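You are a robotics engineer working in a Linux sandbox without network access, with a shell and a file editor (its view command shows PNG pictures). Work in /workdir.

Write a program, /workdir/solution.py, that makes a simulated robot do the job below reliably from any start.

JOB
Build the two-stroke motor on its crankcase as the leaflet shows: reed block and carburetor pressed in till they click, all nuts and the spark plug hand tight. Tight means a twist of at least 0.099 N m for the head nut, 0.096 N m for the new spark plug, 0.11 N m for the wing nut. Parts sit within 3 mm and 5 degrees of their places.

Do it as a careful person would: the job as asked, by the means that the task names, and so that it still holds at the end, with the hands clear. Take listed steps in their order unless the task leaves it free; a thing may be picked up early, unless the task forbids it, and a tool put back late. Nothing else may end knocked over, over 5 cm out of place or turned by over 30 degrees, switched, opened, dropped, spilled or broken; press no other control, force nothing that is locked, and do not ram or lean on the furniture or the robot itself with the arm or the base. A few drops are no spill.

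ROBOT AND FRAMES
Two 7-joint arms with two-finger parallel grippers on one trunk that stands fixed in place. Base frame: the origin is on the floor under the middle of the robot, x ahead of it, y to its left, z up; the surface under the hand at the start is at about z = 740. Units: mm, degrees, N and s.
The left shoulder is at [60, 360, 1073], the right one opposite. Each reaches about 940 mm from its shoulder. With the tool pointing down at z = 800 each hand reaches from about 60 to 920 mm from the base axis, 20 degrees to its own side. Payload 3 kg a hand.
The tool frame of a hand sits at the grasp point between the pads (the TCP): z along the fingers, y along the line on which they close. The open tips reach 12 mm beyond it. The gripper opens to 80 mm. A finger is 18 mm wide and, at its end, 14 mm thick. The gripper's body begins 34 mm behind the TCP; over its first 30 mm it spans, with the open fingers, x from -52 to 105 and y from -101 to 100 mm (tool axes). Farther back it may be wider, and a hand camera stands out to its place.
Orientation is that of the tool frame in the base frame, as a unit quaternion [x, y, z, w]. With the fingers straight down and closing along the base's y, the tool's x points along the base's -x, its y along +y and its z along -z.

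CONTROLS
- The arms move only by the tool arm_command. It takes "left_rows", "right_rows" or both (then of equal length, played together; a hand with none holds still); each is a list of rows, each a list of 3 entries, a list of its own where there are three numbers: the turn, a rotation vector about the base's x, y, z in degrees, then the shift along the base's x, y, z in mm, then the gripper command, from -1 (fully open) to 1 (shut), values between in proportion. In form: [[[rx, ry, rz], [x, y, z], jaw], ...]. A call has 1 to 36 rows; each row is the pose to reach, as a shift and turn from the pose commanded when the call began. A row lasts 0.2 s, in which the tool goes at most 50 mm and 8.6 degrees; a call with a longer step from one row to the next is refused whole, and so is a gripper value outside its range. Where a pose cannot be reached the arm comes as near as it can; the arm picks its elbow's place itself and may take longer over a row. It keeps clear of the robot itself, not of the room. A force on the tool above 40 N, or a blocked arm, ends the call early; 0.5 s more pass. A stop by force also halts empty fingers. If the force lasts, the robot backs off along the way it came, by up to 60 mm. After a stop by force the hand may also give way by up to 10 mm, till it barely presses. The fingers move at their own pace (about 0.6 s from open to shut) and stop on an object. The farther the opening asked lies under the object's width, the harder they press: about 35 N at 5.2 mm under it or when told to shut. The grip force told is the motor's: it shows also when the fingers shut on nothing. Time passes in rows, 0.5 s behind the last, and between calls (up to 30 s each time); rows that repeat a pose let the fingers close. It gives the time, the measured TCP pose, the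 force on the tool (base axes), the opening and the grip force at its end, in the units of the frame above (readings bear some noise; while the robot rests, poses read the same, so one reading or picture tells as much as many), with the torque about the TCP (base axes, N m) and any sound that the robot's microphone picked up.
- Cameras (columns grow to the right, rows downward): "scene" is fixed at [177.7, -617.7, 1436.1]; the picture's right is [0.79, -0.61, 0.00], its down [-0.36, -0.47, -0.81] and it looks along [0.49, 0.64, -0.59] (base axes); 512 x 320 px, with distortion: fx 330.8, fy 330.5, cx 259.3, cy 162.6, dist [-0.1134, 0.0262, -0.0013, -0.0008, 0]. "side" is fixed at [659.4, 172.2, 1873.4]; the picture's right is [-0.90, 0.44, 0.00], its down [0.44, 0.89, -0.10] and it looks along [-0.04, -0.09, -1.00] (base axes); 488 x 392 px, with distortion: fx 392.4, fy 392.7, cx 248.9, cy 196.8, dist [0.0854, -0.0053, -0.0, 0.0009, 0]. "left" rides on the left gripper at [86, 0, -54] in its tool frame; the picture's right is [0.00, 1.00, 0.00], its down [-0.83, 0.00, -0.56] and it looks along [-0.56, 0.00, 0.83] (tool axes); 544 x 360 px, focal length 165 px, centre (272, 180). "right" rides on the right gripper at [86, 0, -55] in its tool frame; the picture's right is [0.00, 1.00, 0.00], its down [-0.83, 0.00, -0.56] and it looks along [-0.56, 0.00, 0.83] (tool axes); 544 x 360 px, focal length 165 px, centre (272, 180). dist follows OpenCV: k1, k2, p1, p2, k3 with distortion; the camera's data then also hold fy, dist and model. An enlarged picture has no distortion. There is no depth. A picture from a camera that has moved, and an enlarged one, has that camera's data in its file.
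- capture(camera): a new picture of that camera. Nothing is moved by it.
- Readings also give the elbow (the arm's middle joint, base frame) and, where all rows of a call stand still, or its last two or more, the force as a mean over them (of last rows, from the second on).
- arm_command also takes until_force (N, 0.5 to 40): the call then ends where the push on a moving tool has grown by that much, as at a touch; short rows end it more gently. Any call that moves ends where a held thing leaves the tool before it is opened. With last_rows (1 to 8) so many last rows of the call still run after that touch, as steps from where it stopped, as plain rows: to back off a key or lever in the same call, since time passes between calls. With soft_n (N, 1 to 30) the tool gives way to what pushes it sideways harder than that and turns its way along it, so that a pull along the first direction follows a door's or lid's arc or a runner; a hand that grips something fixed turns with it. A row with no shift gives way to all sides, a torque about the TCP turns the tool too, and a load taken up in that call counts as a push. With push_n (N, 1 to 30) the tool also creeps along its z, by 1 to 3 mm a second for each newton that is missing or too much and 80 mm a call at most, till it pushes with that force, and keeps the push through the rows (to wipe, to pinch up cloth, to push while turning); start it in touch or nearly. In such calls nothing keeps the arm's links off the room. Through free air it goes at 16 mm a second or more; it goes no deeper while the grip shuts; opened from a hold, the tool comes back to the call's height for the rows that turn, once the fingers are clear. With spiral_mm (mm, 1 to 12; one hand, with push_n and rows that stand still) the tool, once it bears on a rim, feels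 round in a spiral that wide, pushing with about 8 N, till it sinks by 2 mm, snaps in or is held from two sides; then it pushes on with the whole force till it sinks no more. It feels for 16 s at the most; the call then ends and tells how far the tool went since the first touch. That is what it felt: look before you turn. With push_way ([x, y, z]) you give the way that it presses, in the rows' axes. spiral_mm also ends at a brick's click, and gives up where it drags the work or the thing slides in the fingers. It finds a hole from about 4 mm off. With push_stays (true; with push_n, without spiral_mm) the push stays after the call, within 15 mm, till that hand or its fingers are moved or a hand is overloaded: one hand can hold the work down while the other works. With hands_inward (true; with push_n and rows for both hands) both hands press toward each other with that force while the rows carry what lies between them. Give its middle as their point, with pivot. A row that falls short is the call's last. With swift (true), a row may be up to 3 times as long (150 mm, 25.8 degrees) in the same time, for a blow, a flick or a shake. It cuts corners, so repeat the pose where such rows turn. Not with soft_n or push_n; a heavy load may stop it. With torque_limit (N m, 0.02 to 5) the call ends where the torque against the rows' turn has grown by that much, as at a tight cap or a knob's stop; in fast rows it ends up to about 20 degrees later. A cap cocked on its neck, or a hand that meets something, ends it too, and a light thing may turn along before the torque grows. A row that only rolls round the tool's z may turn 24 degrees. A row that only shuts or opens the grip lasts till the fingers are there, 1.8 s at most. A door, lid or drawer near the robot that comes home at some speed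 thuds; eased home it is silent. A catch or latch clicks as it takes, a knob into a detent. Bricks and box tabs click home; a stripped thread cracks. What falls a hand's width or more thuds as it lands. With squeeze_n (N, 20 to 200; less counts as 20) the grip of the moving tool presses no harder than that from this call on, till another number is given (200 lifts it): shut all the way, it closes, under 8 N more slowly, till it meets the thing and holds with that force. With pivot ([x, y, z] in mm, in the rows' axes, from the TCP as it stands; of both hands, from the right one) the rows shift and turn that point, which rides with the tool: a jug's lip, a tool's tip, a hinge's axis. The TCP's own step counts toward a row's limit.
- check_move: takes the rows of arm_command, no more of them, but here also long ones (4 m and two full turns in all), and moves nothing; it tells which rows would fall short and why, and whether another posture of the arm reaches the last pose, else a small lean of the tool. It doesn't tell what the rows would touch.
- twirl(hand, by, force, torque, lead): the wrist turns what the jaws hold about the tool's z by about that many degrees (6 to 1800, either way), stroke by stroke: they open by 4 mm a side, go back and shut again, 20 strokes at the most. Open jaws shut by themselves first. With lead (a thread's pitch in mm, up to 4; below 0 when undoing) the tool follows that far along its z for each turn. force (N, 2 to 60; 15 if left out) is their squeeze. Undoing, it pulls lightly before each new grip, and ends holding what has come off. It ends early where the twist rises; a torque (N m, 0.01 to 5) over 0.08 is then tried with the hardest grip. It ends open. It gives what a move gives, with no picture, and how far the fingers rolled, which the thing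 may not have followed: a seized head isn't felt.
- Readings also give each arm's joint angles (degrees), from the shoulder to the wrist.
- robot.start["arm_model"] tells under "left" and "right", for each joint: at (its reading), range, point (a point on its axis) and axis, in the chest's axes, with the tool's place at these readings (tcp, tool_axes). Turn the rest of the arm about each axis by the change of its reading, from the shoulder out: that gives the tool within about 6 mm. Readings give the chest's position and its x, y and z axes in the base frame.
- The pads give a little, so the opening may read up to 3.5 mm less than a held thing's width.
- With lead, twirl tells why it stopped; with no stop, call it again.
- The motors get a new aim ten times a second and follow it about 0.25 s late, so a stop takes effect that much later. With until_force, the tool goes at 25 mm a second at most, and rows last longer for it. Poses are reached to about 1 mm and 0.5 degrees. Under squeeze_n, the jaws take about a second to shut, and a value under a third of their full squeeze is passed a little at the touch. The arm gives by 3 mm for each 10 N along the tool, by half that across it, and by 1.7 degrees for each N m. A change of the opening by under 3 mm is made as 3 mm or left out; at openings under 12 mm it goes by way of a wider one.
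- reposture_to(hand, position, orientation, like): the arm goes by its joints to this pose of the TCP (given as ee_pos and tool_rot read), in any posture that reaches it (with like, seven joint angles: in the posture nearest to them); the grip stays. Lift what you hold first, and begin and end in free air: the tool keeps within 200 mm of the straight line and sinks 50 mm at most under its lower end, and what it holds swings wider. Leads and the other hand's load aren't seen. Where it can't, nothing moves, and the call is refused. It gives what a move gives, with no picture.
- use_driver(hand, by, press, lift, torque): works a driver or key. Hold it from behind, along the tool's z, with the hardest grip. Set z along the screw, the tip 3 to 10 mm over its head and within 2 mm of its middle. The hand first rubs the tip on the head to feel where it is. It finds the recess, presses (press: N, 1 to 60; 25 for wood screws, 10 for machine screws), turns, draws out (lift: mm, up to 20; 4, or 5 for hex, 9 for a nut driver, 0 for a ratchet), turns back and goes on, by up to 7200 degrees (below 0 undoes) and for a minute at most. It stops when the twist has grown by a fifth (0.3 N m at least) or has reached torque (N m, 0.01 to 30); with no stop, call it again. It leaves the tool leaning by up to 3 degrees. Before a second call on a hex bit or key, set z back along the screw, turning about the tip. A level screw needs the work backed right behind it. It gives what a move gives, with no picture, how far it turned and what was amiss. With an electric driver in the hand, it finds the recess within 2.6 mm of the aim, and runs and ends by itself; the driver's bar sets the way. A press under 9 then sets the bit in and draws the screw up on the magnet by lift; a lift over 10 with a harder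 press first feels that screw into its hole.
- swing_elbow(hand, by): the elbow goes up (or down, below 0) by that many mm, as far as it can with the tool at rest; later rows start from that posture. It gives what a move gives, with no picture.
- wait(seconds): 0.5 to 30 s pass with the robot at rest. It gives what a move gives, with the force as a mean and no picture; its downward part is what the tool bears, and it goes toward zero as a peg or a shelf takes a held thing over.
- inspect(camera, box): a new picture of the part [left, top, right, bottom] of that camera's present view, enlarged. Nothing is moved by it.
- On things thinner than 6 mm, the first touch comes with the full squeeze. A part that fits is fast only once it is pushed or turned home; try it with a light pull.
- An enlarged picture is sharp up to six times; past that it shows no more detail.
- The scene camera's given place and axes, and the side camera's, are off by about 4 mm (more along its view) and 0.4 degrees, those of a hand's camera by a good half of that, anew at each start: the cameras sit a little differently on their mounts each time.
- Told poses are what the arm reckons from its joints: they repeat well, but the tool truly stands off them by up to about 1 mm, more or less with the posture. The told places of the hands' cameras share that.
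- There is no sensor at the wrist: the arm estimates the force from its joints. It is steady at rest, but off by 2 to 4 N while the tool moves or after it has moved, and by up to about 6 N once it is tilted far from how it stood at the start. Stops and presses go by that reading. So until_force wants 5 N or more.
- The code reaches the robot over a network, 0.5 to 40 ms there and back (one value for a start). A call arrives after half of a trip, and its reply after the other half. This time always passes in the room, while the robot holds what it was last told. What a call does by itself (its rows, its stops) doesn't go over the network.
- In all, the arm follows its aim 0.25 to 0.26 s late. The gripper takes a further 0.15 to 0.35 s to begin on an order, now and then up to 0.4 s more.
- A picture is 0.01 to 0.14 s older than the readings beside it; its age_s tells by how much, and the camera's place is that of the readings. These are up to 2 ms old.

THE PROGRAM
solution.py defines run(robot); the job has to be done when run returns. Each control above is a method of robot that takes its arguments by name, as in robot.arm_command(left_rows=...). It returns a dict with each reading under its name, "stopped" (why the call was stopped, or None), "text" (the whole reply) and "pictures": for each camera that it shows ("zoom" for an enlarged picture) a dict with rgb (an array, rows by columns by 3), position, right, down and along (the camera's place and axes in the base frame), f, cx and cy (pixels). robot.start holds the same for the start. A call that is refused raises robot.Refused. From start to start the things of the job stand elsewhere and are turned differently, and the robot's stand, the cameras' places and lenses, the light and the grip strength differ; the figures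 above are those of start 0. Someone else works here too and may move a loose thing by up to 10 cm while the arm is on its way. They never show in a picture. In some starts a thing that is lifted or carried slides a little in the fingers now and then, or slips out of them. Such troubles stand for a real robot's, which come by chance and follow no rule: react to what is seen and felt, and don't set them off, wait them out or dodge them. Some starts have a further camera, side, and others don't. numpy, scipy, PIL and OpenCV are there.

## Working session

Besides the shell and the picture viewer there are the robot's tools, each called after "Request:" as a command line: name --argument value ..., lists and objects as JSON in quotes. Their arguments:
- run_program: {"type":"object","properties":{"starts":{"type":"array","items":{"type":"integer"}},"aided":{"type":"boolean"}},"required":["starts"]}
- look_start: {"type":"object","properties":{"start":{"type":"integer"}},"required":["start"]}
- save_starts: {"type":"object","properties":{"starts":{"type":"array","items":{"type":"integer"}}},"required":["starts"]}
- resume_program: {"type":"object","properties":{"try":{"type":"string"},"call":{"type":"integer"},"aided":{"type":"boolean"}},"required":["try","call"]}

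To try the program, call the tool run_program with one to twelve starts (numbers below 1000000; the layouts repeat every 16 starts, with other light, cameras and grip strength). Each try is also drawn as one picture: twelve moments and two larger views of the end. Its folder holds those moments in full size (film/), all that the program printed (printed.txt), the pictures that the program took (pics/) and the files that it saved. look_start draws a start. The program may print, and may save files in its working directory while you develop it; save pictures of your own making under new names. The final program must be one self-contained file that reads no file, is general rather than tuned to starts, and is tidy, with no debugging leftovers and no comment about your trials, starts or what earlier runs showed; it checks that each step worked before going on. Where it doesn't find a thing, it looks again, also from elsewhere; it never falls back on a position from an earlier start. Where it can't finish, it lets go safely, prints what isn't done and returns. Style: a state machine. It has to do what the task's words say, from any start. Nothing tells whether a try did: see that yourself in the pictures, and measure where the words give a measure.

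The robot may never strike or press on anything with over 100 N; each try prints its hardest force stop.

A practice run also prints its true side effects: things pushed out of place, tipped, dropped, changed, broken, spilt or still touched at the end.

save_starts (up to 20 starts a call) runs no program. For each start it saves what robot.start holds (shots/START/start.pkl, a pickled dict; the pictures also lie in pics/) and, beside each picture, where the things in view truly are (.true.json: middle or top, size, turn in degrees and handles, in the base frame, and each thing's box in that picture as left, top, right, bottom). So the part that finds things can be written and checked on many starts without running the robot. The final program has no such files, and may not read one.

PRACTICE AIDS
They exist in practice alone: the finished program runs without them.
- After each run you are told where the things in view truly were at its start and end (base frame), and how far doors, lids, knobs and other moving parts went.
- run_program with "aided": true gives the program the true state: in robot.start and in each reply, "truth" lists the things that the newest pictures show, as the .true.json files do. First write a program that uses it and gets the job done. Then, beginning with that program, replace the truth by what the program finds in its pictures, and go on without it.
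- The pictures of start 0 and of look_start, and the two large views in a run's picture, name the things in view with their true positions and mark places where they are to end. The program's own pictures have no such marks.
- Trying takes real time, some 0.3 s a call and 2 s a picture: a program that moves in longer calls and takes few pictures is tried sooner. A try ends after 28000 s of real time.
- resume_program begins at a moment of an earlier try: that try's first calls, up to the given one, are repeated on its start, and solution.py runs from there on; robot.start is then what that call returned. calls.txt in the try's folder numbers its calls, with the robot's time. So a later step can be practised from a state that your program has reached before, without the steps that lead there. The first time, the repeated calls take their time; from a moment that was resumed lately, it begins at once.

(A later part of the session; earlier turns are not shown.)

```bash
cd /workdir; cat dev/p4_hand.py dev/p5_plan.py dev/p5b_find.py
```

```text
# ---------------------------------------------------------------- the arms

FULL_GAP = 80.0
TIP = 12.0
WRIST_BACK, WRIST_ASIDE = 207.0, 88.0
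UPPER_ARM, FOREARM, FOREARM_KINK = 326.6, 392.8, math.radians(12.1)
ROW_SHIFT, ROW_TURN, ROWS_PER_CALL = 45.0, 8.0, 36
MAX_ZOOM = 6.0

GRIPPER_BODY = [Solid(20, 102, 8, -95, -34), Solid(16, 16, 0, -83, -44, (-36, 0)), Solid(14, 14, 0, -78, -48, (93, 0)),
                Solid(30, 8, 0, -80, -52, (50, 0)), disc(46, -250, -90)]
FOREARM_BODY = [disc(54, -52, 130).placed(frame(roll=-90)), Solid(42, 42, 30, -230, 0, (0, 82))]


def finger_solids(gap):
    return [solid for side in (-1, 1) for solid in (Solid(9, 7, 0, -8, TIP, (0, side * (gap / 2 + 7))),
                                                    Solid(10.5, 13, 0, -34, -8, (0, side * (gap / 2 + 13))))]


def between(start, end, share):
    return nudged(start, share * pose_error(start, end))


class Hand:
    """One arm with its gripper and camera."""

    def __init__(self, robot, side, sounds):
        self.robot, self.side, self.sign, self.sounds = robot, side, 1 if side == "left" else -1, sounds
        self.reading = robot.start
        model = robot.start["arm_model"][side]
        chest = np.array(robot.start["chest axes"], float)
        self.shoulder = np.array(robot.start["chest position"], float) + np.array(model["point"][0]) @ chest
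        self.roll_range = model["range"][-1]
        self.correction, self.offset = np.eye(4), np.zeros(3)
        self.first_view = View(robot.start["pictures"][side], self.correction)
        self.mount = inverse(self.pose) @ self.first_view.told
        self.asked_gap, self.aim, self.calibrated = FULL_GAP, self.pose, False
        self.rest = self.leaning(self.shoulder + (330, -self.sign * 30, 40), 0, 0)

    @property
    def pose(self):
        pose = frame(self.reading[self.side + "_ee_pos"])
        pose[:3, :3] = Rotation.from_quat(self.reading[self.side + "_tool_rot"]).as_matrix()
        return pose

    @property
    def gap(self):
        return float(self.reading[self.side + "_finger_gap"])

    # What the arm can reach

    def inward(self, place, axis):
        """The direction across the tool's axis in which the wrist joint lies."""
        way = self.shoulder - place
        return unit(way - (way @ axis) * axis)

    def wrist(self, pose):
        return pose[:3, 3] - WRIST_BACK * pose[:3, 2] + WRIST_ASIDE * self.inward(pose[:3, 3], pose[:3, 2])

    def spare_reach(self, pose):
        return UPPER_ARM + FOREARM - norm(self.wrist(pose) - self.shoulder)

    def within_reach(self, pose, spare):
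        """The pose, drawn in toward the shoulder where it is too far."""
        while self.spare_reach(pose) < spare and norm((pose[:3, 3] - self.shoulder)[:2]) > 300:
            pose = shifted(pose, 3 * self.inward(pose[:3, 3], UP))
        return pose

    def forearm(self, pose):
        """The forearm's frame at the wrist with the elbow up (z along it, y toward its side cover), and the wrist's bend."""
        out = frame(self.wrist(pose))
        way, axis = out[:3, 3] - self.shoulder, pose[:3, 2]
        dip = math.acos(min(1.0, (FOREARM ** 2 + way @ way - UPPER_ARM ** 2) / (2 * FOREARM * norm(way)))) + FOREARM_KINK
        across = unit(np.cross(UP, way))
        along = math.cos(dip) * unit(way) + math.sin(dip) * np.cross(across, unit(way))
        hinge = np.cross(along, axis)
        cover = -self.sign * unit(hinge)
        out[:3, :3] = np.column_stack([np.cross(cover, along), cover, along])
        return out, math.degrees(math.atan2(hinge @ across, along @ axis))

    def roll(self, pose):
        """The angle that the last joint takes at this pose."""
        inward = self.inward(pose[:3, 3], pose[:3, 2])
        angle = self.sign * math.degrees(math.atan2(inward @ pose[:3, 1], inward @ pose[:3, 0]))
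        middle = sum(self.roll_range) / 2
        return middle + wrapped(angle - middle)

    def spare_roll(self, pose):
        roll = self.roll(pose)
        return min(roll - self.roll_range[0], self.roll_range[1] - roll)

    def posed(self, place, axis, roll):
        axis = unit(np.asarray(axis, float))
        inward, pose = self.inward(place, axis), frame(place)
        pose[:3, :3] = np.column_stack([inward, np.cross(axis, inward), axis])
        return pose @ frame(yaw=-self.sign * roll)

    def leaning(self, place, lean, roll):
        """The tool at this place with its fingers leaning away from the shoulder by so many degrees."""
        place = np.asarray(place, float)
        return self.posed(place, -UP - math.tan(math.radians(lean)) * self.inward(place, UP), roll)

    def route(self, start, end, count):
        """Poses from start to end along which the last joint stays within its range."""
        shares = np.arange(1, count + 1) / count
        first, last = self.roll(start), self.roll(end)
        if abs(last - first) < 45:
            return [between(start, end, share) for share in shares]
        blends = [(1 - share) * start + share * end for share in shares]
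        return [self.posed(blend[:3, 3], blend[:3, 2], first + share * (last - first)) for blend, share in zip(blends, shares)]

    # Moving

    def send(self, control, **arguments):
        try:
            self.reading = getattr(self.robot, control)(**arguments)
        except self.robot.Refused as refusal:
            return f"the robot refused: {refusal}"
        self.aim = self.pose
        self.sounds += re.findall("snap|pop", "".join(re.findall("heard:.*", self.reading["text"])))
        return self.reading["stopped"]

    def command(self, steps, **options):
        """Plays steps, each a shift and a turn from the present aim; tells why the call stopped, if it did."""
        jaw = float(np.clip(1 - 2 * self.asked_gap / FULL_GAP, -1, 1))
        rows = [[np.degrees(step[3:]).tolist(), step[:3].tolist(), jaw] for step in steps]
        aim = nudged(self.aim, steps[-1])
        stop = self.send("arm_command", **{self.side + "_rows": rows}, **options)
        if not stop and norm((aim - self.pose)[:3, 3]) < 2.5 and norm(turn_between(aim, self.pose)) < 1.5:
            self.aim = between(aim, self.pose, 0.25)
        return stop or ("the arm fell short" if norm((aim - self.pose)[:3, 3]) > 12 or norm(turn_between(aim, self.pose)) > 6 else None)

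    def move(self, *goals, pace=ROW_SHIFT, **options):
        """Goes through the poses at so many mm a row; tells why it stopped short, if it did."""
        poses, start = [], self.aim
        for goal in goals:
            turn = max(norm(turn_between(start, goal)), abs(self.roll(goal) - self.roll(start)))
            count = max(1, math.ceil(norm(goal[:3, 3] - start[:3, 3]) / pace), math.ceil(turn / ROW_TURN))
            while True:
                leg = self.route(start, goal, count)
                if all(norm(turn_between(a, b)) <= ROW_TURN for a, b in zip([start] + leg, leg)):
                    break
                count += 1
            poses, start = poses + leg, goal
        while poses:
            steps = [pose_error(self.aim, pose) for pose in poses[:ROWS_PER_CALL]]
            steps = list(itertools.takewhile(lambda step: norm(step[3:]) < 3.0, steps))
            stop = self.command(steps, **options)
            if stop:
                return stop
            poses = poses[len(steps):]
        return None

    def settle(self, goal, within):
        """Goes to the goal until it is hit closely: the joints move in small steps, so each go lands elsewhere."""
        for go in range(16):
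            self.move(turned(goal, 0.7 * (-1) ** go))
            if go * within > 0.5 and norm((self.pose - goal)[:2, 3]) < within + 0.015 * go:
                return

    def twirl(self, by, **options):
        return self.send("twirl", hand=self.side, by=by, force=15, **options)

    def push_down(self, force):
        """Presses straight down until the force is reached. The aim leans inward, as the arm gives outward under load."""
        way = 0.08 * self.inward(self.pose[:3, 3], UP) - UP
        return self.move(shifted(self.aim, (8 + 0.6 * force) * way), pace=0.75, until_force=force)

    def set_gap(self, gap, **options):
        self.asked_gap = gap
        return self.command([np.zeros(6)], **options)

    # Looking

    def settle_mount(self, poses, views):
        """Parts the camera's told place into its mount on the tool and an offset that is the same at all poses."""
        rows = np.vstack([np.hstack([pose[:3, :3], np.eye(3)[:, :2]]) for pose in poses])
        apart = np.concatenate([(view.told - pose)[:3, 3] for pose, view in zip(poses, views)])
        self.mount[:3, 3], self.offset[:2] = np.split(np.linalg.lstsq(rows, apart, rcond=None)[0], [3])
        turns = Rotation.from_matrix([pose[:3, :3].T @ view.told[:3, :3] for pose, view in zip(poses, views)])
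        self.mount[:3, :3] = turns.mean().as_matrix()
        for view in views:
            view.told = view.pose = shifted(view.told, -self.offset)
        self.calibrated = True

    def look(self, points, zoom=None):
        """An enlarged picture of the points. At a given zoom it is pieced together from as many as that takes."""
        base = self.first_view
        local = apply(inverse(self.pose @ self.mount @ self.correction), points)
        pixels = np.clip(base.centre + 0.5 + base.focal * local[:, :2] / np.maximum(local[:, 2:], 20), 0, base.size)
        low, high = pixels.min(0), pixels.max(0)
        zoom = zoom or float(np.clip(np.min(base.size / np.maximum(high - low, 1)), 1.1, MAX_ZOOM))
        tile = base.size / zoom
        counts = np.clip(np.ceil((high - low) / tile - 0.15), 1, int(zoom)).astype(int)
        corner = np.clip((low + high - counts * tile) / 2, 0, base.size - counts * tile)
        boxes = [[corner + tile * (column, row) for column in range(counts[0])] for row in range(counts[1])]
        tiles = [[self.robot.inspect(camera=self.side, box=np.r_[box, box + tile].tolist())["pictures"]["zoom"]
                  for box in row] for row in boxes]
        view = View({**tiles[0][0], "rgb": np.vstack([np.hstack([one["rgb"] for one in row]) for row in tiles])},
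                    self.correction, self.offset)
        view.tool = view.told @ inverse(self.mount)
        view.blockers = [solid.placed(view.tool) for solid in finger_solids(self.gap) + GRIPPER_BODY[:1]]
        return view


# ---------------------------------------------------------------- planning grasps and ways

MARGINS = (2, 4, 7, 12)
LEAST_REACH, LEAST_ROLL, LEAST_BEND = 7.0, 12.0, 3.0


class Terrain:
    """The heights of all that stands on the bench, on a 1 mm grid, widened by each of the margins."""
    CORNER, SIZE = np.array([380, -850]), np.array([800, 1600])

    def __init__(self, solids, bench):
        points = np.vstack([solid.points(1.5) for solid in solids])
        heights = np.full(self.SIZE, bench, np.float32)
        np.maximum.at(heights, self.cells(points), points[:, 2].astype(np.float32))
        self.maps = []
        for more in np.diff((0, *MARGINS)):
            heights = cv2.dilate(heights, cv2.getStructuringElement(cv2.MORPH_ELLIPSE, (2 * more + 1, 2 * more + 1)))
            self.maps.append(heights)

    def cells(self, points):
        return tuple(np.clip(np.rint(points[:, :2] - self.CORNER).astype(int), 0, self.SIZE - 1).T)

    def headroom(self, points):
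        """For each margin, how far the points are at least above the terrain."""
        cells = self.cells(points)
        return np.array([np.min(points[:, 2] - heights[cells]) for heights in self.maps])


BODY_POINTS = np.vstack([solid.points(3 if index < 4 else 12) for index, solid in enumerate(GRIPPER_BODY)])
BODY_POINTS = BODY_POINTS[(BODY_POINTS[:, 2] > -90) | (np.hypot(*BODY_POINTS[:, :2].T) < 47)]
FOREARM_POINTS = np.vstack([solid.points(15) for solid in FOREARM_BODY])


@functools.lru_cache(maxsize=None)
def finger_points(gap):
    return np.vstack([solid.points(3) for solid in finger_solids(gap)])


def headroom(hand, pose, gap, terrain):
    """For each margin, how far the hand could sink from this pose before it comes that near to anything."""
    arm = terrain.headroom(apply(hand.forearm(pose)[0], FOREARM_POINTS))[-1] - 2 * np.array(MARGINS)
    body = terrain.headroom(apply(pose, BODY_POINTS)) - MARGINS
    return np.min([arm, body, terrain.headroom(apply(pose, finger_points(gap))) - 1.0], axis=0)


def strain(hand, pose, gap, terrain, give=0.0):
    """How awkward a pose is, infinite where it can't be taken, and how far it has to be raised (`give` at most)."""
    reach, roll = hand.spare_reach(pose), hand.spare_roll(pose)
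    if reach < LEAST_REACH or roll < LEAST_ROLL or hand.forearm(pose)[1] < LEAST_BEND:
        return math.inf, 0.0
    room = headroom(hand, pose, gap, terrain)
    if room[0] + give < 0:
        return math.inf, 0.0
    raised = max(0.0, -room[1] if room[1] + give >= 0 else -room[0])
    tightness = np.dot(room + raised < 0, (0, 18, 6, 3))
    return tightness + 0.3 * raised + max(0, 25 - reach) + 0.3 * max(0, 50 - roll) + 0.02 * abs(hand.roll(pose)), raised


def hold_for(tip, place, angle, pitch):
    """The tool's pose in the frame of the part that it holds."""
    lean = math.radians(pitch)
    return frame((place, 0, tip + TIP * math.cos(lean) + 9 * abs(math.sin(lean))), angle, 180 + pitch)


@functools.lru_cache(maxsize=None)
def holds_of(kind):
    """All holds in which the gripper's body keeps clear of the part, as (grip, tip, place, angle, pitch)."""
    holds = [(grip, *hold) for grip in kind.grips
             for hold in itertools.product(grip.tips, grip.places, grip.angles, range(-grip.pitch, grip.pitch + 1, 5))]
    return [hold for hold in holds
            if all(solid.distance(apply(hold_for(*hold[1:]), BODY_POINTS[::3])).min() > 3 for solid in kind.shape.solids)]


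def can_take(hand, thing, terrain):
    return any(strain(hand, thing.pose @ hold_for(*hold), grip.open_gap, terrain)[0] < math.inf
               for grip, *hold in sorted(holds_of(thing.kind), key=lambda hold: abs(hold[-1])))


@dataclass
class Plan:
    """One hand's way to take a thing to its seat, or to a spot on the way, turned by `yaw` and let go `release` above."""
    cost: float
    hand: Hand
    thing: Thing
    grip: Grip
    hold: np.ndarray
    rock: float
    yaw: float
    release: float
    spot: np.ndarray

    @property
    def grasp(self):
        return self.thing.pose @ self.hold @ frame(roll=self.rock)

    def resembles(self, other):
        return (self.hand is other.hand and norm((self.grasp - other.grasp)[:3, 3]) < 15
                and norm(turn_between(self.grasp, other.grasp)) < 30)


def plans_for(hand, thing, terrain, seat, release):
    """All ways in which the hand can take the thing to the seat and let it go between the heights of `release`.
    Without these the seat is a spot on the bench, where the thing may face any way."""
    period = thing.kind.shape.period if release and thing.kind.shape.period > 60 else 15
    low, high = release or (0, 0)

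    @functools.lru_cache(maxsize=None)
    def setting_down(gap, tip, place, angle, pitch, yaw):
        return strain(hand, shifted(seat @ frame(yaw=yaw) @ hold_for(tip, place, angle, pitch), low * UP), gap, terrain, high - low)

    for grip, tip, place, angle, pitch in holds_of(thing.kind):
        hold = hold_for(tip, place, angle, pitch)
        awkward = grip.cost + max(0.8 * pitch, -2 * pitch) + 0.8 * abs(place) + 1.5 * (tip - grip.tips[0])
        cost, rock = min((strain(hand, thing.pose @ hold @ frame(roll=rock), grip.open_gap, terrain)[0] + 4 * abs(rock), rock)
                         for rock in np.unique(np.linspace(-grip.rock, grip.rock, 7)))
        for yaw in range(0, 360, period) if cost < math.inf else ():
            turns = (angle, pitch, yaw) if place else ((angle + yaw) % 360, pitch, 0)
            more, raised = setting_down(grip.open_gap, tip, place, *turns)
            if more < math.inf:
                yield Plan(awkward + cost + more, hand, thing, grip, hold, rock, yaw, low + raised, None if release else seat)


# ---------------------------------------------------------------- finding things

def lying(shape, shift, rise, turn):
    """A spread for a thing that stands level."""
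    return np.array([shift, shift, rise, 0.01, 0.01, turn if shape.period else 0.01])


def has_tint(view, kind, pose):
    tint = kind.tint
    spots = apply(pose, ring(tint.radius, tint.height)[:, :3])
    spots = spots[view.frames(spots) & view.unhidden(spots)]
    if len(spots) < 4:
        return True
    red, green, blue = np.median(np.log(view.colour(spots) + 8), axis=0)
    return tint.red[0] < red - green < tint.red[1] and tint.yellow[0] < green - blue < tint.yellow[1]


def sightings(view, shape, area, height, count, yaw=0.0, span=360.0):
    """The likeliest poses of a level shape at this height within the area (its two corners), as (clarity, pose)."""
    step = max(shape.step, min(shape.radius / 12, 3.0))
    marks = [np.arange(low + 60, high + 59, 120) for low, high in zip(*area)]
    found = [peak for x, y in itertools.product(*marks)
             for peak in peaks(view, shape, frame((x, y, height), yaw), 60 + step, step, span, min(count, 3))]
    poses = [fit([view], shape, pose, lying(shape, 4, 0.5, 8), (3, 2, 1.5))
             for _, pose in sorted(found, key=lambda peak: -peak[0])[:count]]
    return sorted(((clarity(view, shape, pose) or 0.0, pose) for pose in poses), key=lambda seen: -seen[0])


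def best_sighting(views, shape, area, height, span):
    """The clearest sighting of a thing whose x axis points to the robot's right, give or take half the span."""
    return max((seen for view in views for seen in sightings(view, shape, area, height, 2, -90, span)), key=lambda seen: seen[0])


def things_seen(view, area, bench, kind, count, ground, astray):
    """Sightings of a kind of part as (score, thing), where such parts are laid out or, if it may be astray, on the
    bench and the board too. One that would float over the ground or sink into it scores less."""
    foot = kind.shape.hull[:, 2].min()
    rests = {kind.rest: 0.0} | ({level - foot: foot for level in (0, 10)} if astray else {})
    seen = []
    for rest, foot in rests.items():
        for clear, pose in sightings(view, kind.shape, area, bench + rest, count + 5):
            gap = ground.headroom(apply(pose, [(0, 0, foot)]))[0]
            if clear > kind.clear and gap > -30 and has_tint(view, kind, pose):
                seen.append((clear - 0.2 * (abs(gap) > 5), Thing(kind, pose)))
    return seen


def exhaust_shown(view, pose):
    """Above zero where the view shows the cylinder's exhaust at this pose, below where it shows that it is missing."""
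    return match(view, EXHAUST, pose, square(1, 1), 1.2).max() - 0.2 * view.seen(EXHAUST, pose)[1]


def apart(first, second):
    reach = max(first.kind.shape.radius, second.kind.shape.radius)
    return norm((first.pose - second.pose)[:2, 3]) > 0.8 * reach


def sort_out(seen, wanted):
    """Of sighted things, clearest first, those that don't stand in another's place, as many of a kind as wanted."""
    chosen = []
    for _, thing in sorted(seen, key=lambda one: -one[0]):
        if sum(other.kind is thing.kind for other in chosen) < wanted.count(thing.kind) and all(apart(thing, other) for other in chosen):
            chosen.append(thing)
    return chosen
```

```bash
cd /workdir; cat dev/p3_shapes.py dev/p3b_parts.py; cat dev/lg.sh; cat dev/e1.py
```

```text
# ---------------------------------------------------------------- the things on the bench

class Shape:
    """A thing's edges and solids about its own origin, which lies on its axis in the face it sits on."""

    def __init__(self, edges, solids, period, step, usual_share=0.7):
        self.edges, self.solids = np.vstack(edges), solids
        self.period, self.step, self.usual_share = period, step, usual_share
        self.radius = float(np.linalg.norm(self.edges[:, :2], axis=1).max())

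    def as_shown(self, view, pose):
        """This shape, taken to show no more of itself than it does at this pose."""
        return Shape([self.edges], self.solids, self.period, self.step, max(0.05, view.seen(self, pose)[1]))

    def placed(self, pose, grown=0.0):
        return [solid.placed(pose, grown) for solid in self.solids]

    def hull(self):
        return np.vstack([solid.points(12) for solid in self.solids])


STUDS = [(x, y) for x in (-27.0, 27.0) for y in (-20.0, 20.0)]
STUD_TOP = 92.0
BENCH_HEIGHT = 740.0
DECK_HEIGHT = 80.0
PORT = (102.0, 0.0)
RACK_HEIGHT = 26.0


def through_hole(radius, height, at=(0, 0), count=14):
    return np.vstack([near(ring(radius, height, at, count)), far(ring(radius, 0, at, count))])


def wing_edges():
    angles = np.radians(np.linspace(-30, 130, 6))
    cos, sin, flat = np.cos(angles), np.sin(angles), np.zeros(6)
    rim = edge_rows(np.column_stack([6.73 * cos, flat, 4.89 * sin]), np.column_stack([-6.73 * sin, flat, 4.89 * cos]))
    return np.vstack([moved_edges(rim, frame(yaw=yaw) @ frame((10.4, face, 11.75), pitch=-63))
                      for yaw in (0, 180) for face in (-1.12, 1.12)])


def upright_corners(flats, low, high, count=4):
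    return np.vstack([line((*corner, low), (*corner, high), count) for corner in hexagon_corners(flats)])


def leaflet_shape():
    lean = frame((0, 0, 4), roll=-30)
    corners = apply(lean, [(-210, 0, 0), (210, 0, 0), (210, 0, 300), (-210, 0, 300)])
    return Shape([line(a, b, count) for a, b, count in zip(corners, np.roll(corners, -1, 0), (40, 20, 10, 20))],
                 [Solid(211, 4, 0, -3, 300, (0, 4), lean)], 360, 5.0, 0.5)


CRANKCASE = Shape(
    [rectangle(88, 33, 14, 0, (42, 0), 16), rectangle(14.3, 11.3, 1, 0, PORT, 7), rectangle(115, 62, 3, -76, (40, 0), 16),
     far(ring(15.5, 33.3)), *(rod(2.68, 4, 76, stud, 9) for stud in STUDS), *(rod(2.95, 80, 90, stud, 4) for stud in STUDS),
     *(far(ring(2.1, STUD_TOP, stud, 8)) for stud in STUDS)],
    [Solid(88, 33, 13, -76, 0, (42, 0)), Solid(115, 62, 0, -80, -76, (40, 0)), disc(17.7, 0, 31),
     Solid(32, 12, 0, -70, -8, (0, 45)), Solid(32, 15, 0, -70, -8, (0, -48)),
     *(disc(2.65, 0, STUD_TOP, stud) for stud in STUDS)], 360, 4.0, 0.6)
LEAFLET = leaflet_shape()
BOARD = Shape(
    [far(rectangle(120, 70, 3, 9.5, count=16)), near(rectangle(120, 70, 3, 0, count=16)),
     *(line((-104, y, 18), (104, y, 18), 12) for y in (-47.6, -40.4))],
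    [Solid(120, 70, 0, 0, 10), Solid(105, 3.7, 0, 10, 18, (0, -44)), *(Solid(30, 21, 0, 10, 20, (x, 28.5)) for x in (-60, 60))],
    360, 4.0)
RACK = Shape(
    [rectangle(105, 30, 3, 25.5, count=14), near(rectangle(105, 30, 3, 0, count=14))],
    [Solid(105, 30, 0, 0, RACK_HEIGHT)], 180, 4.0)
GASKET = Shape(
    [far(rectangle(39, 29, 7, 1.5)), near(rectangle(39, 29, 7, 0)), through_hole(18.1, 1.5, count=36),
     *(through_hole(3.33, 1.5, stud, 12) for stud in STUDS)],
    [Solid(39, 29, 6, 0.7, 0.8)], 180, 2.5)
CYLINDER = Shape(
    [rectangle(39, 29, 7, 52), ring(18, 52, count=30), *(ring(3.1, 52, stud, 10) for stud in STUDS),
     near(rectangle(39, 28.7, 7, 0, count=8)), line((-52, -20, 32), (-52, 20, 32), 8), line((-55, -20, 32), (-55, 20, 32), 8)],
    [Solid(39, 29, 6, 0, 52), Solid(8, 20, 0, 8, 32, (-47, 0))], 360, 2.5)
EXHAUST = Shape(
    [*(line((x, -20, 32), (x, 20, 32), 10) for x in (-52, -55)), *(line((-40, y, 29), (-51, y, 29), 8) for y in (-13, 13)),
     *(line((-53.5, y, 9), (-53.5, y, 31), 6) for y in (-20, 20))],
    CYLINDER.solids[:1], 360, 2.0, 1.0)
HEAD = Shape(
    [*(ring(3.15, 24, stud, 12) for stud in STUDS), *(far(ring(7.5, 24, stud, 18)) for stud in STUDS),
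     ring(5.1, 27, count=16), far(ring(10.3, 26)), near(rectangle(39, 29, 7, 0, count=8))],
    [Solid(39, 29, 6, 0, 24), disc(10, 24, 27)], 180, 1.6)
WASHER = Shape(
    [far(ring(7.12, 3.72)), near(ring(7.12, 0.25)), near(ring(3.96, 4, count=16)), far(ring(3.2, 3.26, count=16))],
    [disc(7.0, 0, 3.7)], 0, 1.1)
NUT = Shape(
    [hexagon(13, 12), ring(3.2, 12, count=18), near(hexagon(13, 0, 2)), upright_corners(13, 1, 11, 2)],
    [disc(6.9, 0, 12)], 60, 1.1)
PLUG = Shape(
    [hexagon(16, 22.3, 4), near(hexagon(14.5, 23.1, 3)), near(hexagon(16, 13, 3)), rod(7.75, 1, 11, count=4),
     near(ring(7.7, 0, count=18)), near(ring(5.5, 23.1, count=14)), rod(5.45, 24, 34, count=4), rod(5.1, 37, 45, count=3),
     near(ring(5.25, 45, count=14)), near(ring(4, 48.1, count=12)), rod(2.9, 49, 54.5, count=3), ring(2.95, 55.2, count=14),
     ring(2.16, 56, count=12)],
    [disc(5, -10, 0), disc(7.7, 0, 13), disc(8.1, 13, 22.3), disc(5.2, 22.3, 45), disc(2.8, 45, 55.2)], 60, 1.5)
FLANGE = Shape(
    [side(outline(20.9, 17.9, 5.4, z, count=count)) for side, z in ((far, 8.2), (near, 0.7))
     for outline, count in ((rectangle, 8), (round_corners, 5))],
    [Solid(14, 11, 0, -20, 0), Solid(20.7, 17.7, 5.4, 0, 8.2), disc(14.8, 9, 19.5)], 180, 1.8)
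REED = Shape(
    [FLANGE.edges, ring(14.8, 21, count=30), ring(11.5, 21), far(ring(10.2, 19.5)), near(ring(15.5, 16.3)), near(ring(15.5, 11))],
    FLANGE.solids, 180, 1.8)
CARBURETOR = Shape(
    [rod(2.27, 46, 70, count=6), rod(2.4, 74, 83, count=3), ring(14, 42, count=28), ring(10, 42), ring(4.8, 42, count=12),
     rod(14, 2, 40), near(ring(14, 0)), ring(14.8, 29.7, (26, 0), 28), near(ring(14.8, 22.8, (26, 0))),
     near(ring(13.7, 6.9, (26, 0)))],
    [disc(10, -10, 0), disc(14, 0, 42), disc(2.3, 42, 85), disc(14.8, 22.8, 29.7, (26, 0)), disc(13.7, 6, 23, (26, 0)),
     Solid(5, 2.5, 0, 23.5, 28.5, (45, 0)), Solid(3.5, 5, 0, 12, 35, (-17.5, 0))], 360, 2.0)
DISH = Shape(
    [far(ring(28, 10.7, count=48)), near(ring(27.9, 0, count=48)), near(ring(25, 10.7, count=24))],
    [disc(27.9, 0, 10.7)], 0, 2.0)
FILTER = Shape(
    [far(ring(23.5, 27.3, count=44)), ring(12.9, 27.3, count=28), near(ring(23.45, 0.3, count=44))],
    [disc(23.4, 0, 27.3)], 0, 2.0)
COVER = Shape(
    [far(ring(27.9, 8.8, count=48)), near(ring(27.9, 0, count=48)), near(ring(3.5, 9.7, count=14)), far(ring(2.9, 9.1, count=14))],
    [disc(27.9, 0, 9.2)], 0, 2.0)
WING_NUT = Shape(
    [far(ring(6.0, 8.9, count=30)), near(ring(5.8, 9, count=24)), near(ring(6.1, 0, count=14)),
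     near(ring(3.4, 9, count=28)), far(ring(2.9, 8.5, count=28)), wing_edges()],
    [disc(5.7, 0, 8.2), *(Solid(4.5, 1.1, 0, 7, 15.5, (side * 10, 0)) for side in (-1, 1))], 180, 1.1, 0.6)


# ---------------------------------------------------------------- the parts and the leaflet's steps

@dataclass(frozen=True)
class Grip:
    """How the fingers may take a part: across what width, with their ends how high over the part's origin, from which
    sides, leaning how far about the closing line (pitch) and across it (rock), and where along the part's x."""
    width: float
    tips: tuple
    angles: tuple
    pitch: int = 0
    rock: int = 0
    places: tuple = (0,)
    room: float = 8.0
    squeeze: float = 200.0
    give: float = 4.0
    held_shape: Shape = None
    cost: float = 0.0

    @property
    def open_gap(self):
        return self.width + 2 * self.room


@dataclass(frozen=True)
class Tint:
    """Limits of a top face's colour: log of red over green, and of green over blue."""
    radius: float
    height: float
    red: tuple = (-0.25, 0.28)
    yellow: tuple = (-0.25, 0.28)


@dataclass(frozen=True, eq=False)
class Kind:
    """A kind of part. It lies `rest` above the bench, meets its guide `entry` above its seat and may be let go
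    between the two heights of `release` above it."""
    name: str
    shape: Shape
    rest: float
    tint: Tint
    grips: tuple
    entry: float
    release: tuple
    finish: str = "drop"
    clear: float = 0.5

    @property
    def racked(self):
        return self.rest == RACK_HEIGHT


@dataclass(eq=False)
class Thing:
    kind: Kind
    pose: np.ndarray

    @property
    def solids(self):
        return self.kind.shape.placed(self.pose)


BY_SIDES, BY_ENDS = (0, 180), (90, 270)
BY_FLATS = tuple(range(30, 390, 60))
ALL_ROUND = tuple(range(0, 360, 15))
GASKET_GRIPS = (Grip(58, (-7.5,), BY_SIDES, pitch=25, places=(0, -10, 10), squeeze=20),)

BASE_GASKET = Kind("base gasket", GASKET, 20, Tint(23, 1.5, (-1.5, -0.15), (-0.2, 0.8)), GASKET_GRIPS, STUD_TOP, (8, 66))
BARREL = Kind("cylinder", CYLINDER, 0, Tint(23, 52),
              (Grip(58, (29, 35, 41), BY_SIDES, pitch=30, rock=8, places=(0, -10, 10)),
               Grip(23.4, (33, 39), BY_ENDS, pitch=25, places=(27.3,), room=3)), 90.5, (0, 24))
HEAD_GASKET = Kind("head gasket", GASKET, 20, Tint(23, 1.5, (0.1, 1.0), (0.1, 1.0)), GASKET_GRIPS, 38.5, (9, 18))
CYLINDER_HEAD = Kind("cylinder head", HEAD, 0, Tint(7.5, 27),
                     (Grip(58, (4, 9, 13), BY_SIDES, pitch=30, rock=8),), 37, (0, 6), clear=0.45)
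HEAD_WASHER = Kind("washer", WASHER, 18, Tint(5.3, 4, (-0.2, 0.6), (0.25, 1.4)),
                   (Grip(14.2, (-6.3,), ALL_ROUND, room=6),), 13, (7.3, 9.5))
HEAD_NUT = Kind("head nut", NUT, 0, Tint(5, 12), (Grip(13, (2,), BY_FLATS, room=6),), 9, (0, 0), "screw")
SPARK_PLUG = Kind("spark plug", PLUG, RACK_HEIGHT, Tint(1, 55),
                  (Grip(10.9, (26.5,), ALL_ROUND, pitch=50),), 10, (0, 0), "screw", 0.45)
REED_BLOCK = Kind("reed block", REED, RACK_HEIGHT, Tint(12.8, 21),
                  (Grip(35.8, (1.5,), BY_SIDES, pitch=30, room=6), Grip(41.8, (1.5,), BY_ENDS, pitch=30, room=6),
                   Grip(30.8, (10.5,), ALL_ROUND, pitch=50, room=6, squeeze=20, give=16, held_shape=FLANGE, cost=40)),
                  20, (0, 0), "press")
CARB = Kind("carburetor", CARBURETOR, RACK_HEIGHT, Tint(12, 42),
            (Grip(4.6, (44,), ALL_ROUND, pitch=50),), 10, (0, 0), "press", 0.45)
FILTER_DISH = Kind("filter dish", DISH, 0, Tint(19, 3), (Grip(56, (2,), ALL_ROUND, pitch=30),), 43, (0, 0))
PLEATED_FILTER = Kind("pleated filter", FILTER, 0, Tint(18, 27.3, (0.3, 1.5), (0.2, 1.2)),
                      (Grip(47, (12,), ALL_ROUND, pitch=25, squeeze=20),), 40, (0, 0))
FILTER_COVER = Kind("filter cover", COVER, 0, Tint(18, 9.7, (0.3, 1.8), (-0.3, 0.3)),
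                    (Grip(56, (2,), ALL_ROUND, pitch=25),), 12, (0, 0))
WING = Kind("wing nut", WING_NUT, 0, Tint(4.7, 9), (Grip(31, (5,), BY_ENDS, room=6),), 9, (7, 7), "spin", 0.38)

CROSSWISE = [STUDS[index] for index in (3, 0, 1, 2)]

# Each step: the part, and its seat in the crankcase's frame.
STEPS = [
    (BASE_GASKET, (0, 0, 0)),
    (BARREL, (0, 0, 1.5)),
    (HEAD_GASKET, (0, 0, 53.5)),
    (CYLINDER_HEAD, (0, 0, 55)),
    *((HEAD_WASHER, (*stud, 79)) for stud in CROSSWISE),
    *((HEAD_NUT, (*stud, 83)) for stud in CROSSWISE),
    (SPARK_PLUG, (0, 0, 83)),
    (REED_BLOCK, (*PORT, 0)),
    (CARB, (*PORT, 21)),
    (FILTER_DISH, (*PORT, 63)),
    (PLEATED_FILTER, (*PORT, 66)),
    (FILTER_COVER, (*PORT, 88)),
    (WING, (*PORT, 97)),
]
#!/bin/bash
# lg.sh run [from] [to] [all]
awk -v a=${2:-0} -v b=${3:-99999} -v all=${4:-0} '{n=substr($1,2)+0; if(n>=a&&n<=b&&(all||$0!~/arm_c/||$0~/stopped|heard/)) print}' runs/$1/log.txt | grep -v -E '^\[[0-9]+\] (APPROACH|GRIP|CARRY|INSERT|RELEASE|VERIFY|FIND|CALIB)' | sed -E 's/ +/ /g; s/; the commanded pose is now the measured one//; s/(\[ |\[)/[/g' | cut -c1-${W:-230}
def EXPERIMENT(self):
    hand=self.hands[1]; hand.set_gap(42)
    top=hand.leaning(self.seat(hand)[:3,3]+60*UP,0,-60)
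    hand.move(shifted(hand.pose,40*UP)); hand.move(top)
    for rz in (20,20,20,-60,10,5,100,-100,0,0):
        p=hand.pose; q=list(hand.reading['right_joint angles']); q[6]+=rz; t=hand.reading['time']
        g=p@frame(yaw=rz)
        try:
            hand.send('reposture_to',hand='right',position=g[:3,3].tolist(),orientation=Rotation.from_matrix(g[:3,:3]).as_quat().tolist(),like=q)
        except Exception as e: log('R refused',e)
        log('R',rz,(hand.pose-p)[:3,3],hand.reading['right_joint angles'],round(hand.reading['time']-t,1))
    return None
```

```bash
cd /workdir; cat dev/p1_geo.py dev/p2_view.py
```

```text
import contextlib
import functools
import itertools
import math
import re
from dataclasses import dataclass

import cv2
import numpy as np
from scipy.spatial.transform import Rotation

UP = np.array([0.0, 0.0, 1.0])


# ---------------------------------------------------------------- frames

def frame(shift=(0, 0, 0), yaw=0.0, pitch=0.0, roll=0.0):
    """A 4 x 4 pose from a place and turns (degrees) about z, then the new y, then the new x."""
    pose = np.eye(4)
    pose[:3, :3] = Rotation.from_euler("ZYX", [yaw, pitch, roll], degrees=True).as_matrix()
    pose[:3, 3] = shift
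    return pose


def inverse(pose):
    out = np.eye(4)
    out[:3, :3] = pose[:3, :3].T
    out[:3, 3] = -pose[:3, :3].T @ pose[:3, 3]
    return out


def apply(pose, points):
    return np.asarray(points, float) @ pose[:3, :3].T + pose[:3, 3]


def shifted(pose, by):
    out = pose.copy()
    out[:3, 3] += by
    return out


def nudged(pose, step):
    """The pose shifted by step[:3] and turned in place by the rotation vector step[3:] (radians)."""
    out = shifted(pose, step[:3])
    out[:3, :3] = Rotation.from_rotvec(step[3:]).as_matrix() @ pose[:3, :3]
    return out


def turn_between(start, end):
    """The rotation vector (degrees, outer axes) that turns one pose into the other."""
    return Rotation.from_matrix(end[:3, :3] @ start[:3, :3].T).as_rotvec(degrees=True)


def yaw_of(pose):
    return math.degrees(math.atan2(pose[1, 0], pose[0, 0]))


def tilt_of(pose):
    return math.degrees(math.acos(min(1.0, max(-1.0, pose[2, 2]))))


def wrapped(angle, period=360.0):
    return (angle + period / 2) % period - period / 2


def norm(vector):
    return float(np.linalg.norm(vector))


def unit(vectors):
    return vectors / np.maximum(np.linalg.norm(vectors, axis=-1, keepdims=True), 1e-9)


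# ---------------------------------------------------------------- shapes

class Solid:
    """An upright prism whose outline is a rectangle with round corners; a disc is all corner."""

    def __init__(self, half_x, half_y, corner, low, high, at=(0, 0), pose=None):
        self.half = np.array([half_x, half_y, (high - low) / 2], float)
        self.corner = corner
        self.pose = frame((at[0], at[1], (low + high) / 2))
        if pose is not None:
            self.pose = pose @ self.pose

    def placed(self, pose, grown=0.0):
        x, y, z = self.half + grown
        return Solid(x, y, self.corner + grown, -z, z, pose=pose @ self.pose)

    def distance(self, points):
        """Signed distance of points from the surface."""
        local = np.abs(apply(inverse(self.pose), points)) - self.half
        flat = local[..., :2] + self.corner
        across = np.linalg.norm(np.maximum(flat, 0), axis=-1) + np.minimum(flat.max(-1), 0) - self.corner
        both = np.stack([across, local[..., 2]], -1)
        return np.linalg.norm(np.maximum(both, 0), axis=-1) + np.minimum(both.max(-1), 0)

    def points(self, spacing):
        """Points all over the surface."""
        marks = [np.linspace(-half, half, math.ceil(2 * half / spacing) + 1) for half in self.half]
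        faces = [np.meshgrid(*marks[:axis], marks[axis][[0, -1]], *marks[axis + 1:]) for axis in range(3)]
        local = np.vstack([np.stack(face, -1).reshape(-1, 3) for face in faces])
        core = np.clip(local[:, :2], self.corner - self.half[:2], self.half[:2] - self.corner)
        beyond = local[:, :2] - core
        local[:, :2] = core + unit(beyond) * np.minimum(np.linalg.norm(beyond, axis=1, keepdims=True), self.corner)
        return apply(self.pose, local)

    def hides(self, points, eye):
        """Which of the points lie behind this solid as seen from the eye."""
        to_local = inverse(self.pose)
        start = apply(to_local, points)
        way = apply(to_local, eye) - start
        way[np.abs(way) < 1e-9] = 1e-9
        ends = np.stack([(-self.half - start) / way, (self.half - start) / way])
        enter, leave = np.maximum(ends.min(0).max(1), 0), np.minimum(ends.max(0).min(1), 1)
        hidden = np.zeros(len(start), bool)
        crossing = np.flatnonzero(enter < leave)
        if len(crossing):
            steps = enter[crossing, None] + (leave - enter)[crossing, None] * np.linspace(0.03, 0.97, 9)
            inside = start[crossing, None] + steps[..., None] * way[crossing, None]
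            hidden[crossing] = self.distance(apply(self.pose, inside)).min(1) < -0.25
        return hidden


def disc(radius, low, high, at=(0, 0)):
    return Solid(radius, radius, radius, low, high, at)


def edge_rows(points, tangents, radius=0.0):
    """Edge samples as rows: place, tangent, the side it is seen from (zero for all) and a rod's signed radius."""
    count = len(points)
    return np.column_stack([points, unit(tangents), np.zeros((count, 3)), np.full(count, radius)])


def ring(radius, z, at=(0, 0), count=24):
    angles = np.linspace(0, 2 * np.pi, count, endpoint=False)
    cos, sin = np.cos(angles), np.sin(angles)
    return edge_rows(np.column_stack([at[0] + radius * cos, at[1] + radius * sin, np.full(count, z)]),
                     np.column_stack([-sin, cos, 0 * cos]))


def line(start, end, count, radius=0.0):
    start, end = np.array(start, float), np.array(end, float)
    steps = (np.arange(count)[:, None] + 0.5) / count
    return edge_rows(start + steps * (end - start), np.tile(end - start, (count, 1)), radius)


def rod(radius, low, high, at=(0, 0), count=6):
    return np.vstack([line((*at, low), (*at, high), count, side * radius) for side in (-1, 1)])


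def polygon(corners, z, trim, count):
    corners = np.column_stack([corners, np.full(len(corners), z)])
    return np.vstack([line(a + trim * unit(b - a), b - trim * unit(b - a), count)
                      for a, b in zip(corners, np.roll(corners, -1, axis=0))])


def rectangle(half_x, half_y, corner, z, at=(0, 0), count=12):
    return polygon(np.array([(1, 1), (-1, 1), (-1, -1), (1, -1)]) * (half_x, half_y) + at, z, corner, count)


def round_corners(half_x, half_y, corner, z, count=4):
    arcs = moved_edges(ring(corner, z, count=4 * count), frame(yaw=45 / count))
    arcs[:, :2] += np.sign(arcs[:, :2]) * (half_x - corner, half_y - corner)
    return arcs


def hexagon_corners(flats):
    angles = np.radians(30 + 60 * np.arange(6))
    return np.column_stack([np.cos(angles), np.sin(angles)]) * flats / math.sqrt(3)


def hexagon(flats, z, count=5):
    return polygon(hexagon_corners(flats), z, 0.06 * flats, count)


def near(edges, side=1):
    """Of a level outline, only the half that lies toward the eye."""
    out = edges.copy()
    out[:, 6:9] = side * np.cross(edges[:, 3:6], UP)
    return out


def far(edges):
    return near(edges, -1)


def moved_edges(edges, pose):
    turn = pose[:3, :3].T
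    return np.column_stack([apply(pose, edges[:, :3]), edges[:, 3:6] @ turn, edges[:, 6:9] @ turn, edges[:, 9]])


# ---------------------------------------------------------------- pictures

class View:
    """A hand camera's picture, its corrected pose and the edge fields that shapes are matched against."""

    def __init__(self, picture, correction, offset=0.0):
        axes = np.column_stack([picture["right"], picture["down"], picture["along"]])
        self.told = np.eye(4)
        self.told[:3, :3] = Rotation.from_matrix(axes).as_matrix()
        self.told[:3, 3] = np.asarray(picture["position"]) - offset
        self.pose = self.told @ correction
        self.focal = float(picture["f"])
        self.centre = np.array([picture["cx"], picture["cy"]], float) - 0.5
        self.rgb = np.asarray(picture["rgb"], np.float32)[..., :3]
        self.size = np.array(self.rgb.shape[1::-1])
        self.blockers = []
        mix = np.array([[0.3, 0.5, 0.2], [1.2, -1.2, 0.0], [0.6, 0.6, -1.2]], np.float32)
        self.tones = cv2.GaussianBlur(np.log(self.rgb + 25) @ mix.T, (0, 0), 0.8)
        self.tones[..., 1:] = cv2.GaussianBlur(self.tones[..., 1:], (0, 0), 0.8)
        self.grain = float(np.median(np.linalg.norm(self.tones[:, 2:] - self.tones[:, :-2], axis=-1))) / 2 + 0.001
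        self.fields = {}

    @property
    def eye(self):
        return self.pose[:3, 3]

    def project(self, points):
        local = apply(inverse(self.pose), points)
        return self.centre + self.focal * local[..., :2] / np.maximum(local[..., 2:], 1.0)

    def frames(self, points, border=4):
        pixels = self.project(points)
        return np.all((pixels > border) & (pixels < self.size - 1 - border), axis=-1)

    def unhidden(self, points, solids=()):
        seen = np.ones(len(points), bool)
        for solid in itertools.chain(solids, self.blockers):
            if seen.any():
                seen[seen] = ~solid.hides(points[seen], self.eye)
        return seen

    def facing(self, edges):
        return edges[np.sum(edges[:, 6:9] * (self.eye - edges[:, :3]), axis=1) >= 0]

    def seen(self, shape, pose, framed=True):
        """The shape's edge samples that this view can show, and their share of those that face it."""
        edges = self.facing(moved_edges(shape.edges, pose))
        points = self.outline(edges)[0]
        keep = self.frames(points) if framed else np.ones(len(points), bool)
        keep[keep] = self.unhidden(points[keep], shape.placed(pose))
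        return edges[keep], keep.mean()

    def outline(self, edges):
        """Where edge samples lie as seen from here: places, pixels and the edges' normals in the picture."""
        points, tangents, radius = edges[:, :3], edges[:, 3:6], edges[:, 9:]
        side = np.cross(tangents, points - self.eye)
        share = np.minimum(np.abs(radius) / np.maximum(np.linalg.norm(side, axis=1, keepdims=True), 1e-6), 0.9)
        toward = unit(np.cross(tangents, side))
        points = points + radius * np.sqrt(1 - share ** 2) * unit(side) + np.abs(radius) * share * toward
        pixels = self.project(points)
        along = unit(self.project(points + 0.1 * tangents) - pixels)
        return points, pixels, np.column_stack([-along[:, 1], along[:, 0]])

    def field(self, blur):
        """Per pixel, how clearly an edge runs there and which way, as a complex number of the doubled angle."""
        if blur not in self.fields:
            self.fields[blur] = edge_field(self.tones, blur)
        return self.fields[blur]

    def colour(self, points):
        return sample(self.rgb, self.project(points)[None])[0]

    def nearest_edges(self, pixels, normals, reach):
        """For each sample the offset along its normal to the likeliest edge, and that edge's weight."""
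        steps = np.arange(-2 * reach - 1.5, 2 * reach + 1.6, 0.5)
        along = np.column_stack([normals[:, 1], -normals[:, 0]])
        spots = pixels[:, None] + steps[None, :, None] * normals[:, None]
        profile = sum(sample(self.tones, spots + side * along[:, None]) for side in (-2, -1, 0, 1, 2)) / 5
        slope = np.linalg.norm(profile[:, 2:] - profile[:, :-2], axis=-1)
        before, middle, after = slope[:, :-2], slope[:, 1:-1], slope[:, 2:]
        peaks = np.where((middle >= before) & (middle > after), middle, 0)
        best = np.argmax(np.sqrt(peaks) * np.exp(-0.5 * (steps[2:-2] / reach) ** 2), axis=1)
        a, b, c, peak = (values[np.arange(len(best)), best] for values in (before, middle, after, peaks))
        offset = steps[2:-2][best] + 0.25 * np.clip((a - c) / np.minimum(a - 2 * b + c, -1e-9), -2, 2)
        return offset, peak ** 2 / (peak ** 2 + (2.5 * self.grain + 0.004) ** 2)


def sample(image, pixels):
    pixels = np.clip(pixels, -1e4, 1e4).astype(np.float32)
    return cv2.remap(image, pixels[..., 0], pixels[..., 1], cv2.INTER_LINEAR, borderMode=cv2.BORDER_REPLICATE)


def edge_field(tones, blur):
    smooth = cv2.GaussianBlur(tones, (0, 0), 0.6 * blur)
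    dx = cv2.Sobel(smooth, cv2.CV_32F, 1, 0, scale=0.125)
    dy = cv2.Sobel(smooth, cv2.CV_32F, 0, 1, scale=0.125)
    parts = np.stack([(dx * dx - dy * dy).sum(-1), (2 * dx * dy).sum(-1), (dx * dx + dy * dy).sum(-1)], -1)
    parts = cv2.GaussianBlur(parts, (0, 0), 0.6 * blur)
    floor = 6 * float(np.percentile(parts[..., 2], 35)) + (0.012 / blur) ** 2
    around = cv2.GaussianBlur(parts[..., 2], (0, 0), 2.5 * blur)
    return parts[..., :2] / (parts[..., 2:] + 0.35 * around[..., None] + floor)


def doubled(normals):
    return np.stack([normals[..., 0] ** 2 - normals[..., 1] ** 2, 2 * normals[..., 0] * normals[..., 1]], -1)


# ---------------------------------------------------------------- matching shapes to pictures

def match(view, shape, pose, shifts, blur):
    """How well the picture bears out the shape's edges at the pose moved by each of the shifts (up to 1)."""
    edges, share = view.seen(shape, pose, framed=False)
    scores = np.zeros(len(shifts))
    if len(edges) < 8:
        return scores
    points, _, normals = view.outline(edges)
    local = apply(inverse(view.pose), points).astype(np.float32)
    moves = (shifts @ view.pose[:3, :3]).astype(np.float32)
    wanted, field = doubled(normals).astype(np.float32), view.field(blur)

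    def total(chosen, samples):
        x, y, z = (moves[chosen, None, axis] + local[None, samples, axis] for axis in range(3))
        scale = np.float32(view.focal) / np.maximum(z, 1)
        found = cv2.remap(field, x * scale + np.float32(view.centre[0]), y * scale + np.float32(view.centre[1]),
                          cv2.INTER_LINEAR)
        return found.reshape(len(found), -1) @ wanted[samples].ravel()

    chosen = np.arange(len(shifts))
    if len(shifts) > 400:
        chosen = np.argsort(-total(chosen, slice(0, None, max(1, len(edges) // 22))))[:200]
    scores[chosen] = total(chosen, slice(None)) / len(edges)
    return scores * min(1.0, share / shape.usual_share)


def blur_for(view, place, step):
    pixels = step * view.focal / max(apply(inverse(view.pose), place)[2], 30.0)
    return min((1.2, 1.7, 2.4, 3.4, 4.8, 6.8), key=lambda blur: abs(math.log(blur / (0.7 * pixels))))


def grid(step, *spans):
    """Shifts at a spacing of `step` within the spans (low, high) along x, y and z."""
    marks = [np.arange(math.ceil(low / step), math.floor(high / step) + 1) * step for low, high in spans]
    return np.stack(np.meshgrid(*marks), -1).reshape(-1, 3).astype(float)


def square(step, half):
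    return grid(step, (-half, half), (-half, half), (0, 0))


def turned(pose, yaw):
    return nudged(pose, np.array([0, 0, 0, 0, 0, math.radians(yaw)]))


def yaw_steps(shape, step, span=360.0):
    count = math.ceil(min(span, shape.period) / math.degrees(1.3 * step / shape.radius))
    return (np.arange(count) - count // 2) * min(span, shape.period) / count if shape.period else [0.0]


def peaks(view, shape, pose, half, step, span=360.0, count=1):
    """The best matching poses within a square about the pose, as (score, pose)."""
    shifts, yaws = square(step, half), yaw_steps(shape, step, span)
    blur = blur_for(view, pose[:3, 3], step)
    scores = np.array([match(view, shape, turned(pose, yaw), shifts, blur) for yaw in yaws])
    best, found = scores.max(0), []
    for _ in range(count):
        index = int(np.argmax(best))
        found.append((best[index], shifted(turned(pose, yaws[np.argmax(scores[:, index])]), shifts[index])))
        best = np.where(np.linalg.norm(shifts - shifts[index], axis=1) < max(0.5 * shape.radius, 6), -1, best)
    return found


def edge_equations(view, shape, pose, reach):
    """Linear equations that tie small changes of the shape's pose and of the camera's to the edges found."""
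    edges, _ = view.seen(shape, pose)
    if len(edges) < 6:
        return np.zeros((0, 12)), np.zeros(0), np.zeros(0)
    points, pixels, normals = view.outline(edges)
    offsets, weights = view.nearest_edges(pixels, normals, reach)
    local = apply(inverse(view.pose), points)
    by_local = np.column_stack([normals, -np.sum(normals * local[:, :2], axis=1) / local[:, 2]])
    by_local *= view.focal / local[:, 2:]
    by_outer = by_local @ view.pose[:3, :3].T
    rows = np.hstack([by_outer, np.cross(points - pose[:3, 3], by_outer), -by_local, -np.cross(local, by_local)])
    return rows, offsets, weights


def solve_robustly(rows, offsets, weights, stiffness, slack, scale):
    """Least squares that plays stray edges down, with springs that pull the unknowns toward `slack`."""
    step = np.zeros(len(slack))
    for _ in range(6):
        trust = weights / (1 + ((offsets - rows @ step) / scale) ** 2)
        weighted = rows.T * trust
        step = np.linalg.solve(weighted @ rows + np.diag(stiffness), weighted @ offsets + stiffness * slack)
    return step


def springs(spread):
    return 1 / np.r_[spread[:3], np.radians(spread[3:])] ** 2


def pose_error(pose, goal):
    return np.r_[goal[:3, 3] - pose[:3, 3], np.radians(turn_between(pose, goal))]


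def fit(views, shape, pose, spread, reaches=(5, 4, 3, 2, 1.5), expected=None, axes=np.eye(4)):
    """The pose at which the shape's edges lie on the pictures'; spread tells how far each of the six
    coordinates (mm, degrees, along the given axes) may stray from the expected pose."""
    expected = pose if expected is None else expected
    basis = np.kron(np.eye(2), axes[:3, :3])
    for reach in reaches:
        rows, offsets, weights = map(np.concatenate, zip(*(edge_equations(view, shape, pose, reach) for view in views)))
        slack = pose_error(pose, expected) @ basis
        step = solve_robustly(rows[:, :6] @ basis, offsets, weights, springs(spread), slack, max(reach / 2.5, 0.6))
        pose = nudged(pose, basis @ step)
    return pose


def clarity(view, shape, pose):
    """How well one view bears out a fitted pose, up to 1; None where it shows too little of the shape."""
    edges, share = view.seen(shape, pose)
    if share < 0.6 * shape.usual_share or len(edges) < 12:
        return None
    _, pixels, normals = view.outline(edges)
    return float(np.mean(np.sum(sample(view.field(1.2), pixels[None])[0] * doubled(normals), axis=1)))


def track(view, shape, poses, shifts, step, spread, axes):
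    """The shape's pose near the first of the poses, searched for at each of them moved by each of the shifts
    (along the axes), and how clearly the view shows it there."""
    shape, shifts = shape.as_shown(view, poses[0]), shifts @ axes[:3, :3].T
    blur = blur_for(view, poses[0][:3, 3], step)
    scores = np.array([match(view, shape, pose, shifts, blur) - 0.003 * norm(turn_between(poses[0], pose)) for pose in poses])
    scores -= 0.004 * np.linalg.norm(shifts, axis=1)
    starts = [shifted(poses[index], shifts[np.argmax(scores[index])]) for index in np.argsort(-scores.max(1))[:3]]
    found = [fit([view], shape, pose, spread, (2.5 * blur, 1.5 * blur, 4, 3, 2), poses[0], axes) for pose in starts + poses[:1]]
    return max(((pose, clarity(view, shape, pose) or 0.0) for pose in found),
               key=lambda seen: seen[1] - 0.006 * norm((seen[0] - poses[0])[:3, 3]))


def calibrate(views, shape, pose):
    """The camera's offset on its mount and the shape's pose that make views from all round agree."""
    correction, strays = np.eye(4), np.zeros((len(views), 3))
    stiffness = np.r_[springs(np.array([50, 50, 50, 0.05, 0.05, 20])), 4 * springs(np.array([2.5] * 3 + [0.25] * 3)),
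                      np.full(strays.size, 4 / 0.15 ** 2)]
    for reach in (10, 8, 6, 4, 3, 2, 1.5, 1.5):
        blocks = []
        for index, view in enumerate(views):
            rows, offsets, weights = edge_equations(view, shape, pose, reach)
            own = np.zeros((len(rows), strays.size))
            own[:, 3 * index:3 * index + 3] = -rows[:, :3]
            blocks.append((np.hstack([rows, own]), offsets, weights))
        slack = np.r_[np.zeros(3), np.cross(pose[:3, 2], UP), pose_error(correction, np.eye(4)), -strays.ravel()]
        step = solve_robustly(*map(np.concatenate, zip(*blocks)), stiffness, slack, max(reach / 2.5, 0.6))
        pose, correction = nudged(pose, step[:6]), correction @ nudged(np.eye(4), step[6:12])
        strays += step[12:].reshape(-1, 3)
        for view, stray in zip(views, strays):
            view.pose = shifted(view.told @ correction, stray)
    return correction, pose
```

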